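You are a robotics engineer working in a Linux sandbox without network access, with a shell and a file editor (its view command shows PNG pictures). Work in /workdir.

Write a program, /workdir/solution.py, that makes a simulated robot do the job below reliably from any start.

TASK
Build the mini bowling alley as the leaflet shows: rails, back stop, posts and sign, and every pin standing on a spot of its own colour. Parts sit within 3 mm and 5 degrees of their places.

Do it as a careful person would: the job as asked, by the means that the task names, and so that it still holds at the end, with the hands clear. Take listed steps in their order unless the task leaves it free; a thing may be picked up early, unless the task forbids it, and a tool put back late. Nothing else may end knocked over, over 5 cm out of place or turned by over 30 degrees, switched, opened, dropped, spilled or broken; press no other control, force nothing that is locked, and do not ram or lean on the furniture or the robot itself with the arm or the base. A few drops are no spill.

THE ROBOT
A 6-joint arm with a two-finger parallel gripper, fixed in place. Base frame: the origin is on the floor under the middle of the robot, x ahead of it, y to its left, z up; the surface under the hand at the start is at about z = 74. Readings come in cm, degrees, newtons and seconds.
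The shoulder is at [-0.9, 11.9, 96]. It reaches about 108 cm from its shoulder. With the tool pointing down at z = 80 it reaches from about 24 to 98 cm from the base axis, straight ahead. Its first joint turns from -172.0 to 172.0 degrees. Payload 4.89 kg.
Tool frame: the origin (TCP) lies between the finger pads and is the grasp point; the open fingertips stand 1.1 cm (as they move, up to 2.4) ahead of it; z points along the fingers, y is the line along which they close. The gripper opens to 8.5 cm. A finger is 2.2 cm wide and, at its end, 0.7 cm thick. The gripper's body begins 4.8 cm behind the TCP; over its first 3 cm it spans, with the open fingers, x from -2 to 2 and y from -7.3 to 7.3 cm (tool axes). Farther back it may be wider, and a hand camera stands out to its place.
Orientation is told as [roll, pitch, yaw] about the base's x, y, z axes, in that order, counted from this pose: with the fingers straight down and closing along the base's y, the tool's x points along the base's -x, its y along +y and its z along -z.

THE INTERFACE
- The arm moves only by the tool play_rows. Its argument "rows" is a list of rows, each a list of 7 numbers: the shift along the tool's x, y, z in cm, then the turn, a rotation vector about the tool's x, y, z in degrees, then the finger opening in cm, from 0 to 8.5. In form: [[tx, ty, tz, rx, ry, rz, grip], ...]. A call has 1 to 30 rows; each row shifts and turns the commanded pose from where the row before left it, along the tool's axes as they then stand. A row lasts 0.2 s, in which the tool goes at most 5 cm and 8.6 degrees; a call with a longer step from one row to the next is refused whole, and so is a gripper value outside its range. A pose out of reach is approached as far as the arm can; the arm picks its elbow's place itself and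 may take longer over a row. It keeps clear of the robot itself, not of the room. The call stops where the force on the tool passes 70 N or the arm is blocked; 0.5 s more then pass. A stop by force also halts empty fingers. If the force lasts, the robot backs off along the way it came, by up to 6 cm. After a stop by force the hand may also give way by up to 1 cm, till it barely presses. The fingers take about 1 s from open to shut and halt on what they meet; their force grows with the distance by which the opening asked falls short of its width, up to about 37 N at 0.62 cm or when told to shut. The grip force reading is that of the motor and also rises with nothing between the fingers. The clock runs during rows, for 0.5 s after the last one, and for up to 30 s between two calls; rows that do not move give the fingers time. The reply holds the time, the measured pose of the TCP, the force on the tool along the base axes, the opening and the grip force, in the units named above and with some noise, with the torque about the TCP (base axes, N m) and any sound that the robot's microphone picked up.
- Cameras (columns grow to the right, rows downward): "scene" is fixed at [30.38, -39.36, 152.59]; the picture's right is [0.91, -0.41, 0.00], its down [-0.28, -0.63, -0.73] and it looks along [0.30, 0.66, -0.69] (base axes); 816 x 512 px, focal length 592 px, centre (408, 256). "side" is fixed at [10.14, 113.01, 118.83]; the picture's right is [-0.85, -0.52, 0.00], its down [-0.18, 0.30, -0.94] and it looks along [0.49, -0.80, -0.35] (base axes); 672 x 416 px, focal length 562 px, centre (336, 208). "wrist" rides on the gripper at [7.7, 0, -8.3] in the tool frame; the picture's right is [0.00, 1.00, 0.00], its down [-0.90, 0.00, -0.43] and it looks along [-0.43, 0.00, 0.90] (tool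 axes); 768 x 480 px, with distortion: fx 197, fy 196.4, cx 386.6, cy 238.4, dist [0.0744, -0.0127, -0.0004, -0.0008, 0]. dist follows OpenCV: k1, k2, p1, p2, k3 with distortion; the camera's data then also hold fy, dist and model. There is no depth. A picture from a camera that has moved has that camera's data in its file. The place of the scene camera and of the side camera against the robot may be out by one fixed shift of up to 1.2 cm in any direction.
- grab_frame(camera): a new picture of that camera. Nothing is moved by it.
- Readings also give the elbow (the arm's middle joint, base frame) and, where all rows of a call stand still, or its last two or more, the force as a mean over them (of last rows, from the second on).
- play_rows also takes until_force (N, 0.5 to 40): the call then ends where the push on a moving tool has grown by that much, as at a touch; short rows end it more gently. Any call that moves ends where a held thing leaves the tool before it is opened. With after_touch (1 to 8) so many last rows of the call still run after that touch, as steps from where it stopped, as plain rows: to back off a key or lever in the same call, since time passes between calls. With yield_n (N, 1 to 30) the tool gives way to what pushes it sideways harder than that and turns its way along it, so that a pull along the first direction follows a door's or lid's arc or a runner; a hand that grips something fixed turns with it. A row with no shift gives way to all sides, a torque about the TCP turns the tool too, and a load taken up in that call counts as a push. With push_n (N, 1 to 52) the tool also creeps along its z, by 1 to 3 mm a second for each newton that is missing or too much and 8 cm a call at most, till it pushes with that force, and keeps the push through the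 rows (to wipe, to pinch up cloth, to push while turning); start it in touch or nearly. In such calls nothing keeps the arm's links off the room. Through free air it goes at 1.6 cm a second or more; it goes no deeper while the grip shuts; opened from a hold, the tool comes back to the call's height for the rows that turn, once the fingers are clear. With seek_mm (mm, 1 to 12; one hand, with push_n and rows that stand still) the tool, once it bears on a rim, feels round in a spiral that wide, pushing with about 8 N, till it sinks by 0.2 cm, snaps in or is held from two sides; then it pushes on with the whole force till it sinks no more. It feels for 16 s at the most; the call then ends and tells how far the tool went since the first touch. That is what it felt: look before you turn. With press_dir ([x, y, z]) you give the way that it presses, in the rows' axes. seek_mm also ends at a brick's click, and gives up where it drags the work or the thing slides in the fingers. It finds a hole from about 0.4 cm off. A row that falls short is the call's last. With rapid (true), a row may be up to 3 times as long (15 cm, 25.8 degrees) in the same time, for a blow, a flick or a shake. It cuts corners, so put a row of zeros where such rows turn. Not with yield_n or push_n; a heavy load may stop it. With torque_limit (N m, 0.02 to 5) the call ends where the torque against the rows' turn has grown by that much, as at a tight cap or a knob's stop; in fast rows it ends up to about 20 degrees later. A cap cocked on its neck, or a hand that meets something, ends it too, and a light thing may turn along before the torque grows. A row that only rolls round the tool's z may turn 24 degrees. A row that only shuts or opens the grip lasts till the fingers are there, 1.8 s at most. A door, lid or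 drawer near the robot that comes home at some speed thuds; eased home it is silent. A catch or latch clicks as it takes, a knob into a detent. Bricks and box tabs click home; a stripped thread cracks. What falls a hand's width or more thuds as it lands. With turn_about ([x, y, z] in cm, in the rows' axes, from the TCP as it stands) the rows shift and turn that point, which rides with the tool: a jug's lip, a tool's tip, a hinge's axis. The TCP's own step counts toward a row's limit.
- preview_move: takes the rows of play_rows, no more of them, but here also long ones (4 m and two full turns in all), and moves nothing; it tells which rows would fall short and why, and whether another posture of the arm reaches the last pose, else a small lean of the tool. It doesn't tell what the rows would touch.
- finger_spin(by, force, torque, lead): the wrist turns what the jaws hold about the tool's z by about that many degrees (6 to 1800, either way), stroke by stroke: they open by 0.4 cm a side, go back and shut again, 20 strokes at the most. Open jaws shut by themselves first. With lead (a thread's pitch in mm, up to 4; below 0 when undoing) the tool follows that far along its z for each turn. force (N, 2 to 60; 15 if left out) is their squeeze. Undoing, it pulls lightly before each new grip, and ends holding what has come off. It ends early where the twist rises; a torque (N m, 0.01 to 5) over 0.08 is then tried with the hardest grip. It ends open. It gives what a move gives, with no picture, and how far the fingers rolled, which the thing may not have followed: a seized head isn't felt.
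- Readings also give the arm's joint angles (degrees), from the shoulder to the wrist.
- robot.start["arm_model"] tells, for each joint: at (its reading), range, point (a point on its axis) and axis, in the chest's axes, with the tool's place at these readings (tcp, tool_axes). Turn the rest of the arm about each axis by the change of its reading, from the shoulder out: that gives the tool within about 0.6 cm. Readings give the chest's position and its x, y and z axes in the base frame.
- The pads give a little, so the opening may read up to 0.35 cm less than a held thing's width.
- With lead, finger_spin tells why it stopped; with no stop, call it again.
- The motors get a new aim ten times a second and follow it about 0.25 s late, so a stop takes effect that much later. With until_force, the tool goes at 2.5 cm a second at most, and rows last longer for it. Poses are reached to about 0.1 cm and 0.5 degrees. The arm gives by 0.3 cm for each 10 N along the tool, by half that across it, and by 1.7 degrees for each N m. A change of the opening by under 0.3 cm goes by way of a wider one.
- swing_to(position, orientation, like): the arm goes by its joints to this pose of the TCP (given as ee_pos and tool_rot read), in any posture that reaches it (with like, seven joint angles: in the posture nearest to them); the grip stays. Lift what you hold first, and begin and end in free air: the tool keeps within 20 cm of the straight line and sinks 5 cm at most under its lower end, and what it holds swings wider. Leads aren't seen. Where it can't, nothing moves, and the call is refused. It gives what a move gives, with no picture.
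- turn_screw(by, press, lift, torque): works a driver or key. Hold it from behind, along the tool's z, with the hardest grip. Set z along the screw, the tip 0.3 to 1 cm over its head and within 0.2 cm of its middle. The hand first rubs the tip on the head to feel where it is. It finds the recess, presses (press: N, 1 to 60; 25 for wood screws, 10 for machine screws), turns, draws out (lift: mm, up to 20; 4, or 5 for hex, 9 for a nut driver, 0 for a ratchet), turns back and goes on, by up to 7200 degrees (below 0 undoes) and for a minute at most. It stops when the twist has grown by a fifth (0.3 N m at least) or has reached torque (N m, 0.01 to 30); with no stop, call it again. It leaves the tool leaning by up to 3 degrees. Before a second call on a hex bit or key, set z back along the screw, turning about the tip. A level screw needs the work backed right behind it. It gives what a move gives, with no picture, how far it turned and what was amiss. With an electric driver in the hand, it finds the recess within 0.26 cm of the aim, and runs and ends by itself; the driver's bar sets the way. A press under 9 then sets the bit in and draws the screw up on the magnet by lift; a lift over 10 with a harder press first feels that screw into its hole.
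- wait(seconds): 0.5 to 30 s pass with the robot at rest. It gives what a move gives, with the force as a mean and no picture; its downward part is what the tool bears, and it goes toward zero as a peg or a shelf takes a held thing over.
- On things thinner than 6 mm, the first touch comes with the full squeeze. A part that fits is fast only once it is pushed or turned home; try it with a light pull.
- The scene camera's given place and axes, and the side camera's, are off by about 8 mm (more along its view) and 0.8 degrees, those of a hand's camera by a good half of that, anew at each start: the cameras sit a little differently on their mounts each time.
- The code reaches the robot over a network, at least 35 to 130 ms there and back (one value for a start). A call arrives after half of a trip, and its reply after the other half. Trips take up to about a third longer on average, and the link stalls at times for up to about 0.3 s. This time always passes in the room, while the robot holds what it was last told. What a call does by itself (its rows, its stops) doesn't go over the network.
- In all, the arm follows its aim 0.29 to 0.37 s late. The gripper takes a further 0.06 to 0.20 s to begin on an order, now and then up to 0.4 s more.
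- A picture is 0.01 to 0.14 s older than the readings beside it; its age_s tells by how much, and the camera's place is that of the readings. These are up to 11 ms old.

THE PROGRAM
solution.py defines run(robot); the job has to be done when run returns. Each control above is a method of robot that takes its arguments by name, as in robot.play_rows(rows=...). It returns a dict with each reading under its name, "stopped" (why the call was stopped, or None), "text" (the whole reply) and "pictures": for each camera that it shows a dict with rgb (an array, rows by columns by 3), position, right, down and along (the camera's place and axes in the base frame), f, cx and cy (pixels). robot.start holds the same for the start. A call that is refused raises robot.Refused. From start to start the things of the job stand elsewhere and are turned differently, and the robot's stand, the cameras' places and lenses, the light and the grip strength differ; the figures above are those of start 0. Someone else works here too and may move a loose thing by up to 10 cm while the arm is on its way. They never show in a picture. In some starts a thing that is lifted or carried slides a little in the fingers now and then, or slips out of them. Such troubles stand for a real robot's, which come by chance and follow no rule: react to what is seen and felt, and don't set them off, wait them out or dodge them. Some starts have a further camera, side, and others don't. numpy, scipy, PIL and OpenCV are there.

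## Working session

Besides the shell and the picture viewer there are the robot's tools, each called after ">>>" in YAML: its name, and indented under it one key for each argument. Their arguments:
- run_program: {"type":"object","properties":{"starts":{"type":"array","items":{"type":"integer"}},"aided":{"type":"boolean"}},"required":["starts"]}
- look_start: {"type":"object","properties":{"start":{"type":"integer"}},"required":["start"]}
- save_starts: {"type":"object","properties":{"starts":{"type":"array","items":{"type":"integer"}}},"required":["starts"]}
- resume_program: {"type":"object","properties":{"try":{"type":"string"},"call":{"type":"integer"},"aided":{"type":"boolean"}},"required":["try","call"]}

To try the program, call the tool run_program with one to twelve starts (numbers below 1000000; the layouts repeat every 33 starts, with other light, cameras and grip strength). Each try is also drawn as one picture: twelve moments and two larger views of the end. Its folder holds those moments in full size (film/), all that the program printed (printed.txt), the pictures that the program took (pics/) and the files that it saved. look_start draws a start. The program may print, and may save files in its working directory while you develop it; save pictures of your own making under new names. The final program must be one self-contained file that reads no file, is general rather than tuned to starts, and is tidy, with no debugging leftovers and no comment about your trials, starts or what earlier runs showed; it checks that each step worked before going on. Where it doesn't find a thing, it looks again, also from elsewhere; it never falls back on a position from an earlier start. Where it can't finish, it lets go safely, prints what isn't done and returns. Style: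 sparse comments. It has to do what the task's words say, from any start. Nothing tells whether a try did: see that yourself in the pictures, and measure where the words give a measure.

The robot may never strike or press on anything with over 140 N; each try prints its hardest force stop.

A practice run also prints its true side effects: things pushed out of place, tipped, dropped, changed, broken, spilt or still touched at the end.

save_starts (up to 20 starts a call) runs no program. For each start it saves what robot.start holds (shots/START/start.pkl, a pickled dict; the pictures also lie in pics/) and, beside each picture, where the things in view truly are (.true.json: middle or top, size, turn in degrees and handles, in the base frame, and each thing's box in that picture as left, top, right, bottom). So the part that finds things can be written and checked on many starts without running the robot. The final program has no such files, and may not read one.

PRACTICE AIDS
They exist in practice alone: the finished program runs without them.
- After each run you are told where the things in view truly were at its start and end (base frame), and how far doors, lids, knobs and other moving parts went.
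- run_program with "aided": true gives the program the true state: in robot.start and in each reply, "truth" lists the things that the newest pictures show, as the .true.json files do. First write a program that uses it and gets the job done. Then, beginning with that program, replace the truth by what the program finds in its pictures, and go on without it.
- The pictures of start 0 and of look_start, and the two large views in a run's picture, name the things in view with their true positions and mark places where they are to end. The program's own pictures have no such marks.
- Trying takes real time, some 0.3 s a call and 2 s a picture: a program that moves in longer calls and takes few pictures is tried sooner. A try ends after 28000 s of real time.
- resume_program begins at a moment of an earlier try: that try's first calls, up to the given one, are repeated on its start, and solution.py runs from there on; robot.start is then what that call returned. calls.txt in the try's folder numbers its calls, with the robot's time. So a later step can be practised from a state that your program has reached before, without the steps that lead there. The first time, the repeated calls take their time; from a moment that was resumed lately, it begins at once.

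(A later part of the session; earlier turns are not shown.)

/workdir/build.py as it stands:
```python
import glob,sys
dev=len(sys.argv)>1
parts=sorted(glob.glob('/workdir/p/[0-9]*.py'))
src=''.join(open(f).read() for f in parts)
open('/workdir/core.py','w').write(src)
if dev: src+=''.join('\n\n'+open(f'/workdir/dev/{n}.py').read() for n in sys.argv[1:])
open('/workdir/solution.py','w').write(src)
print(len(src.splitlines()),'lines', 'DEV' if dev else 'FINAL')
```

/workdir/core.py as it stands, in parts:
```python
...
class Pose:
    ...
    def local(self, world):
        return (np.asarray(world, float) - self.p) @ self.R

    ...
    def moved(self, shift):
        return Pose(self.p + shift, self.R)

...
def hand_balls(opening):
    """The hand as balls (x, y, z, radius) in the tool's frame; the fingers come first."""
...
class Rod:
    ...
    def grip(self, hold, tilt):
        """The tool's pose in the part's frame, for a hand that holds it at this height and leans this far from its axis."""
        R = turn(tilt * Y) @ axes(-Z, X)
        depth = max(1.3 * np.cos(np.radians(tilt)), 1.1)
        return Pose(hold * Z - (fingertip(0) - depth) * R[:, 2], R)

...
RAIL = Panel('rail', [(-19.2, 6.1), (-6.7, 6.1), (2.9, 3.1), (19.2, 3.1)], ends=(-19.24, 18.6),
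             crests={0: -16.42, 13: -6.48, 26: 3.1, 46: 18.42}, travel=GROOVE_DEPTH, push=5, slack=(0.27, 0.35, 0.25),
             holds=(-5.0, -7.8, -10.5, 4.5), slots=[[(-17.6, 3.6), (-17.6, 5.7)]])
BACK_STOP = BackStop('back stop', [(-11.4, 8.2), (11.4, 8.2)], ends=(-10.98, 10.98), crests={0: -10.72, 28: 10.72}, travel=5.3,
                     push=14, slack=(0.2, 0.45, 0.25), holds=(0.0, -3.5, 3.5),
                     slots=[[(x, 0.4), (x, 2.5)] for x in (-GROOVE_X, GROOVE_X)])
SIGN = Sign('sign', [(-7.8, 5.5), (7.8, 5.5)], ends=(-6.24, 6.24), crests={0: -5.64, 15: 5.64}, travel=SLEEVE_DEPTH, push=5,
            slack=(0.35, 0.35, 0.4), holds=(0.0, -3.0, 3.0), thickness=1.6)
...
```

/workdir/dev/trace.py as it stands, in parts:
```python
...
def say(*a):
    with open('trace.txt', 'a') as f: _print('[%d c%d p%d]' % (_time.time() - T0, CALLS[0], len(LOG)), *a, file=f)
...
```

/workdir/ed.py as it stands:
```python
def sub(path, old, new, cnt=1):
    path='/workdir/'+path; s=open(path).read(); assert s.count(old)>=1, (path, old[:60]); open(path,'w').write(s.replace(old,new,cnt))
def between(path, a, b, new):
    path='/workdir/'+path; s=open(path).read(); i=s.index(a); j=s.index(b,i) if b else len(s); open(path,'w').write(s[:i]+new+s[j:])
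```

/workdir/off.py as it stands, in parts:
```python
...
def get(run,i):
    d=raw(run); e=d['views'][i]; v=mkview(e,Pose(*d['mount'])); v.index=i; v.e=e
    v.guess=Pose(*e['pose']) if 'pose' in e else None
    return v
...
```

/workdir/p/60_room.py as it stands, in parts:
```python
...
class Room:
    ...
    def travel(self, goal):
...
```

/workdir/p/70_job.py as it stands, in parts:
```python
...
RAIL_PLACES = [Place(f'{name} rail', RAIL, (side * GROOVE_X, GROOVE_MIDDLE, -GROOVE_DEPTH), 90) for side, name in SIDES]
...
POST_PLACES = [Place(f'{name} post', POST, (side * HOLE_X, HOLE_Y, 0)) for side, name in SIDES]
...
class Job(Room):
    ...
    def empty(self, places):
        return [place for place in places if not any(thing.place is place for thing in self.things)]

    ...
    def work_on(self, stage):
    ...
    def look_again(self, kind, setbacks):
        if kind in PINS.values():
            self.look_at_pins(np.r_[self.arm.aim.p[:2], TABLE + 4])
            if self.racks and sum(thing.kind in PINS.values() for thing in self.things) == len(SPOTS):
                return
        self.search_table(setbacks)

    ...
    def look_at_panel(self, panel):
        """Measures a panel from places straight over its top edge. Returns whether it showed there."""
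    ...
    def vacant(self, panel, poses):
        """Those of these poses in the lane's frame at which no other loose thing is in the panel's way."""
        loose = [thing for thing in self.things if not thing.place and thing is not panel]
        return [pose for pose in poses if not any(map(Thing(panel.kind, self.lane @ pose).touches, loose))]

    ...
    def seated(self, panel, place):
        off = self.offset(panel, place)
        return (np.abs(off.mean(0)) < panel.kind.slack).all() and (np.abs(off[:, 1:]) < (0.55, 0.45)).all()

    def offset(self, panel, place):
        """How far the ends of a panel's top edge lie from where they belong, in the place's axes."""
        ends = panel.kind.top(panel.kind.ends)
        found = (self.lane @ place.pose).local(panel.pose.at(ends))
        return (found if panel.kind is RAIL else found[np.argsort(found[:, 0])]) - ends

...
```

View /workdir/v/a256.png

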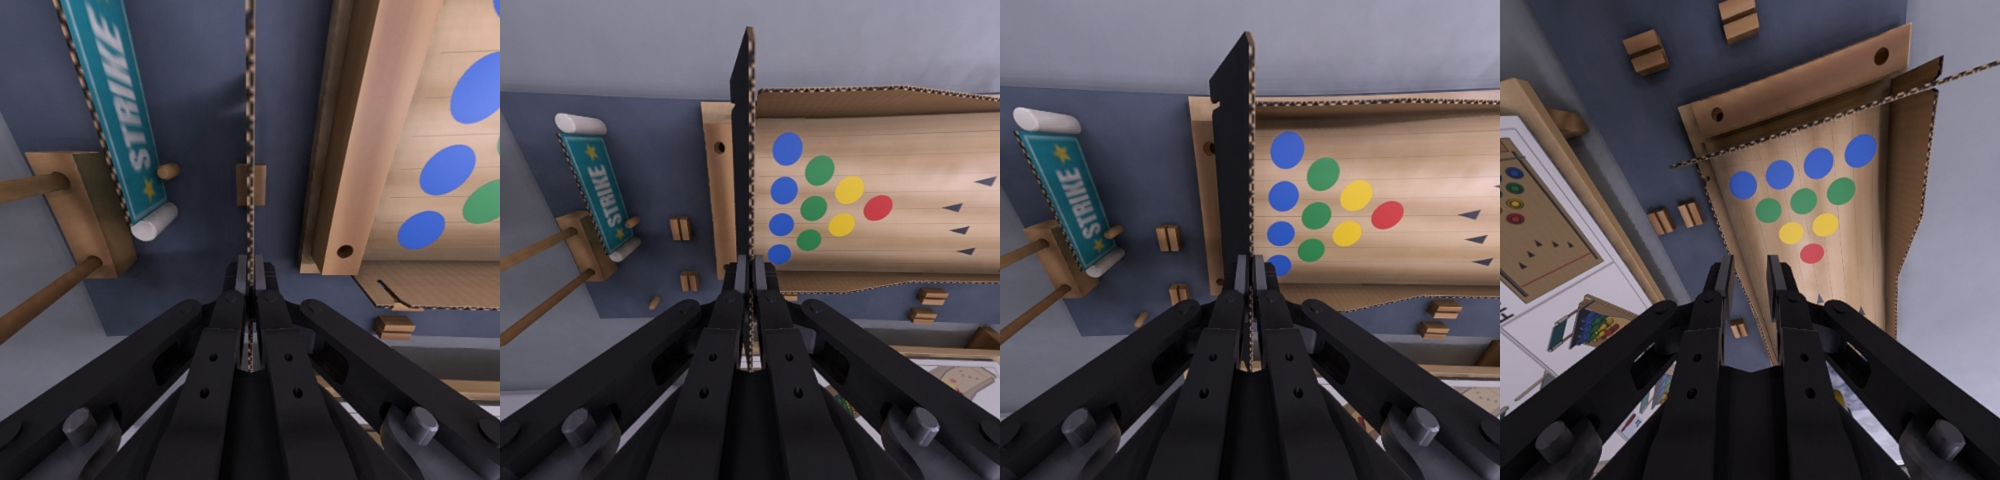

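```bash
cd /workdir; cat > e23.py <<'EOF'
from ed import sub as S, between as B
f='p/60_room.py'
S(f,"""        The fingers may touch the target, and they alone may come down to a floor below the mat.
        \"\"\"
        balls = hand_balls(opening)
        if self.held:
            load = self.held.kind.balls()
            balls = np.r_[balls, np.c_[self.grip.local(load[:, :3]), load[:, 3]]]
""","""        The fingers may touch the target, and they alone may come down to a floor below the mat. A load that is held
        deep enough to slide is given more room underneath.
        \"\"\"
        balls = hand = hand_balls(opening)
        if self.held:
            load = self.held.kind.balls()
            balls = np.r_[hand, np.c_[self.grip.local(load[:, :3]), load[:, 3]]]
""")
S(f,"""        solids = [(solid, 0) for solid in self.furniture + self.racks]
""","""        if self.held and not isinstance(self.held.kind, Pin):
            points[..., len(hand):len(balls), 2] -= 2.0
        solids = [(solid, 0) for solid in self.furniture + self.racks]
""")
f='p/70_job.py'
S(f,"""            self.travel((self.lane @ target @ self.grip).moved((kind.travel + 3) * Z))""",
"""            self.travel((self.lane @ target @ self.grip).moved((kind.travel + 3.6) * Z))""")
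S(f,"""        if self.empty({BACK_STOP: RAIL_PLACES, SIGN: POST_PLACES}.get(kind, [])):
            return
""","""        supports = {BACK_STOP: RAIL_PLACES, SIGN: POST_PLACES}.get(kind, [])
""")
S(f,"""            if not self.empty(stage) or setbacks > 6 + len(stage):
                break
            try:
                if upset:
                    self.look_again(kind, setbacks)
                upset = False
                if self.empty(stage):
                    step(self.empty(stage))
""","""            if not self.empty(stage) or self.empty(supports) or setbacks > 6 + len(stage):
                break
            try:
                if upset:
                    self.look_again(kind, setbacks)
                if upset and kind in (RAIL, BACK_STOP):
                    self.check_rails()
                if self.empty(supports):
                    self.work_on(supports)
                elif self.empty(stage):
                    step(self.empty(stage))
                upset = False
""")
S(f,"""    def inspect(self):
""","""    def check_rails(self):
        \"\"\"Takes a rail as not done if a mishap has knocked it. One that a loose part rests on cannot be judged.\"\"\"
        for rail in [thing for thing in self.things if thing.place in RAIL_PLACES]:
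            if self.vacant(rail, [rail.place.pose]) and not (self.look_at_panel(rail) and self.seated(rail, rail.place)):
                rail.place = None

    def inspect(self):
""")
EOF
python e23.py; cat dev/panels.py dev/drop.py; cat > dev/railend.py <<'EOF'
_insp = Job.inspect
def _inspect(j):
    for rail in [t for t in j.things if t.place in RAIL_PLACES] * 2:
        pose = rail.pose
        ok = j.look_at_panel(rail)
        say('RAILEND', ok, j.seated(rail, rail.place), j.offset(rail, rail.place).ravel())
        rail.pose = pose
    _insp(j)
Job.inspect = _inspect
EOF
python build.py log trace railend; cat mock.py | head -50
```

```text
def _build(self):
    self.find_lane()
    for stage in STAGES[:4]:
        self.work_on(stage)
Job.build = _build
LIMIT[:] = 330, 1
import random as _rnd
DROP = {'post': [0, 1], 'pin': [0, 3, 6, 8]}
_SEEN = {}; _LEFT = [None]; LIMIT[:] = [1400, 14]
_take0 = Job.take
def _take(j, thing, tool, back, gauge, lift, **k):
    key = 'pin' if thing.kind in PINS.values() else thing.kind.name
    n = len([t for t in j.things if t.place and (t.kind in PINS.values() if key == 'pin' else t.kind is thing.kind)])
    _LEFT[0] = None
    if lift and n in DROP.get(key, []) and (key, n) not in _SEEN:
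        _SEEN[key, n] = 1; _LEFT[0] = _rnd.Random(int(j.lane.p[0] * 1e4) + len(_SEEN)).randint(3, 22)
    _take0(j, thing, tool, back, gauge, lift, **k)
Job.take = _take
_play0 = Arm.play
def _play(a, rows, **o):
    j = JOB[0]
    if _LEFT[0] is None or not j.held or a.grip > 0: return _play0(a, rows, **o)
    if len(rows) <= _LEFT[0] and not o:
        _LEFT[0] -= len(rows); return _play0(a, rows, **o)
    k = 0 if o else _LEFT[0]; _LEFT[0] = None
    rows = [[*map(float, r), 0.0 if i < k - 1 else j.gauge + 1.2] for i, r in enumerate(([] if o else list(rows[:k + 2])) + [np.zeros(6)] * 2)]
    a.read(a.robot.play_rows(rows=rows)); say('DROP', j.held.kind.name, j.lane.local(a.pose.p))
    _play0(a, np.zeros((1, 6))); a.stopped = 'test drop'
Arm.play = _play
_ts = Job.take_stock
def _ts2(j, v, **k):
    _ts(j, v, **k)
    say('loose', [(t.kind.name[:2], j.lane.local(t.middle).round(1).tolist(), true_of(t.kind, t.pose)) for t in j.things if not t.place and not t.upright], 'racks', len(j.racks))
Job.take_stock = _ts2
2338 lines DEV
from off import *
def make_job(s,flip=False,built=True,jit=2.6):
    class R: start=pickle.load(open(f'/workdir/shots/{s}/start.pkl','rb'))
    j=Job(R()); o,a=true_lane(s); j.lane=L=Pose(o,turn(np.degrees(a)*Z))
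    up=L.R@[np.sin(np.radians(30)),0,np.cos(np.radians(30))]; normal=L.R@[np.cos(np.radians(30)),0,-np.sin(np.radians(30))]
    import core; core.find_stand_end=lambda v,l,s: np.sign(s)*26.2; j.fence_off([],Pose(L.at([18.3,jit,-2.3]),axes(up,unit(np.cross(normal,Z)))),20.7); j.fixtures[1].pose=j.fixtures[1].pose.moved(-jit*L.y)
    for t in truth(s):
        if 'pin' in t['name']:
            k=PINS[t['name'].split()[0]]; c=np.array(t['centre'])
            if t['tilt']<45: j.things.append(Thing(k,Pose(c-4.22*Z)))
            else:
                d=heading(t['yaw']+90.); d=d*np.sign(d@(c-L.at([4.6,30,0])))*(-1 if flip else 1)
                j.things.append(Thing(k,Pose(c-4.25*d,axes(d,Z))))
    if built:
        for st in STAGES[:4]:
            for p in st: t=Thing(p.kind,L@p.pose); t.place=p; j.things.append(t)
    def go(*goals,step=2): j.arm.aim=j.arm.pose=goals[-1]
    j.go=go
    go(Pose(L.at([0,-10,26]),axes(-Z,-X)))
    return j
def dry(j,verbose=False):
    out=[]
    for st in STAGES[4:]:
        for _ in range(30):
            if not j.empty(st): break
            try:
                (rod,pick,pose),place=j.choose_move(j.empty(st))
                room,tool,back,j.arm.grip=pick[:4]; j.arm.opening=j.arm.grip
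                j.travel(tool.moved(back)); j.go(tool)
                rod.pose=Pose(rod.pose.p,axes(rod.pose.z,np.cross(rod.pose.z,tool.y))); rod.moves+=1
                j.held,j.grip,rod.place=rod,rod.pose.inverse()@tool,None; j.arm.opening=rod.kind.width(pick.hold)
                tilt=angle_between(tool.z,-rod.pose.z)
                j.go(tool.moved(5*Z))
                if not rod.upright: j.travel((pose@j.grip).moved(10*Z))
                j.travel((pose@j.grip).moved(3*Z)); j.held=None
                was=rod.upright; rod.pose,rod.place=pose,place; j.go((pose@j.grip)@Pose(-5*Z))
                if not place or not was or room<0.4: out.append('%s%s%.0f%s(%.1f)'%(rod.kind.name[0],'' if was else 'L' if pick.hold>5 else 'Lbody',tilt,'' if place else '>S' if rod.upright else '>L',room))
            except Trouble as e:
                out.append('TROUBLE %s: %s'%(e,[(t.kind.name[0],j.lane.local(t.middle)[:2].round(0).tolist(),round(norm((t.middle-j.kin.base)[:2]))) for t in j.things if not t.place and any(p.kind is t.kind for p in st)])); j.held=None; break
    return out
if __name__=='__main__':
    import sys
    from multiprocessing import Pool
    def one(a):
        t=time.time(); j=make_job(*a)
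        if a[1] and all(t.upright for t in j.things): return None
        r=dry(j); return '%s %s %.0fs %s'%(a[0],'flip' if a[1] else '',time.time()-t,' '.join(r))
    ss=[int(a) for a in sys.argv[1:]] or range(33)
    with Pool(2) as p:
        for r in p.imap(one,[(s,f) for s in ss for f in (False,True)]):
```

```bash
cd /workdir && ls && cat e23.py && cat dev/railend.py
```

```text
a0.txt
a1.txt
ba1.py
ba2.py
build.py
cal5.npy
caps.npy
col.py
col2.py
common.py
core.py
dev
e1.py
e10.py
e11.py
e12.py
e2.py
e20.py
e21.py
e22.py
e23.py
e3.py
e4.py
e5.py
e6.py
e7.py
e8.py
e9.py
ed.py
ev.py
ev2.py
final_v14.py
g1.py
g2.py
g3.py
geo.py
lg.sh
mkres.py
mock.py
mon.sh
mount4.npy
mv.py
off.py
or1.py
p
p_bak_ctx10
p_bak_ctx12
p_bak_ctx13
p_bak_ctx14
p_bak_ctx8
p_bak_ctx9
pics
reg.py
res046.txt
res047.txt
res048.txt
res049.txt
res04x.txt
runs
shots
solution.py
src
start0
t1.py
t10.py
t11.py
t12.py
t13.py
t14.py
t15.py
t16.py
t17.py
t18.py
t19.py
t2.py
t20.py
t21.py
t22.py
t23.py
t24.py
t25.py
t26.py
t27.py
t28.py
t29.py
t3.py
t30.py
t31.py
t32.py
t33.py
t34.py
t35.py
t36.py
t37.py
t38.py
t39.py
t4.py
t40.py
t41.py
t42.py
t43.py
t44.py
t45.py
t5.py
t50.py
t51.py
t52.py
t53.py
t54.py
t55.py
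t56.py
t57.py
t58.py
t59.py
t6.py
t60.py
t61.py
t62.py
t63.py
t64.py
t65.py
t66.py
t67.py
t68.py
t69.py
t7.py
t70.py
t71.py
t72.py
t73.py
t74.py
t75.py
t76.py
t77.py
t78.py
t79.py
t8.py
t80.py
t81.py
t82.py
t83.py
t84.py
t85.py
t86.py
t87.py
t88.py
t89.py
t9.py
t90.py
t91.py
t92.py
t93.py
t94.py
t95.py
t96.py
t97.py
t98.py
t99.py
tab.py
tab2.py
tl.py
tri.py
unused.py
v
from ed import sub as S, between as B
f='p/60_room.py'
S(f,"""        The fingers may touch the target, and they alone may come down to a floor below the mat.
        \"\"\"
        balls = hand_balls(opening)
        if self.held:
            load = self.held.kind.balls()
            balls = np.r_[balls, np.c_[self.grip.local(load[:, :3]), load[:, 3]]]
""","""        The fingers may touch the target, and they alone may come down to a floor below the mat. A load that is held
        deep enough to slide is given more room underneath.
        \"\"\"
        balls = hand = hand_balls(opening)
        if self.held:
            load = self.held.kind.balls()
            balls = np.r_[hand, np.c_[self.grip.local(load[:, :3]), load[:, 3]]]
""")
S(f,"""        solids = [(solid, 0) for solid in self.furniture + self.racks]
""","""        if self.held and not isinstance(self.held.kind, Pin):
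            points[..., len(hand):len(balls), 2] -= 2.0
        solids = [(solid, 0) for solid in self.furniture + self.racks]
""")
f='p/70_job.py'
S(f,"""            self.travel((self.lane @ target @ self.grip).moved((kind.travel + 3) * Z))""",
"""            self.travel((self.lane @ target @ self.grip).moved((kind.travel + 3.6) * Z))""")
S(f,"""        if self.empty({BACK_STOP: RAIL_PLACES, SIGN: POST_PLACES}.get(kind, [])):
            return
""","""        supports = {BACK_STOP: RAIL_PLACES, SIGN: POST_PLACES}.get(kind, [])
""")
S(f,"""            if not self.empty(stage) or setbacks > 6 + len(stage):
                break
            try:
                if upset:
                    self.look_again(kind, setbacks)
                upset = False
                if self.empty(stage):
                    step(self.empty(stage))
""","""            if not self.empty(stage) or self.empty(supports) or setbacks > 6 + len(stage):
                break
            try:
                if upset:
                    self.look_again(kind, setbacks)
                if upset and kind in (RAIL, BACK_STOP):
                    self.check_rails()
                if self.empty(supports):
                    self.work_on(supports)
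                elif self.empty(stage):
                    step(self.empty(stage))
                upset = False
""")
S(f,"""    def inspect(self):
""","""    def check_rails(self):
        \"\"\"Takes a rail as not done if a mishap has knocked it. One that a loose part rests on cannot be judged.\"\"\"
        for rail in [thing for thing in self.things if thing.place in RAIL_PLACES]:
            if self.vacant(rail, [rail.place.pose]) and not (self.look_at_panel(rail) and self.seated(rail, rail.place)):
                rail.place = None

    def inspect(self):
""")
_insp = Job.inspect
def _inspect(j):
    for rail in [t for t in j.things if t.place in RAIL_PLACES] * 2:
        pose = rail.pose
        ok = j.look_at_panel(rail)
        say('RAILEND', ok, j.seated(rail, rail.place), j.offset(rail, rail.place).ravel())
        rail.pose = pose
    _insp(j)
Job.inspect = _inspect
```

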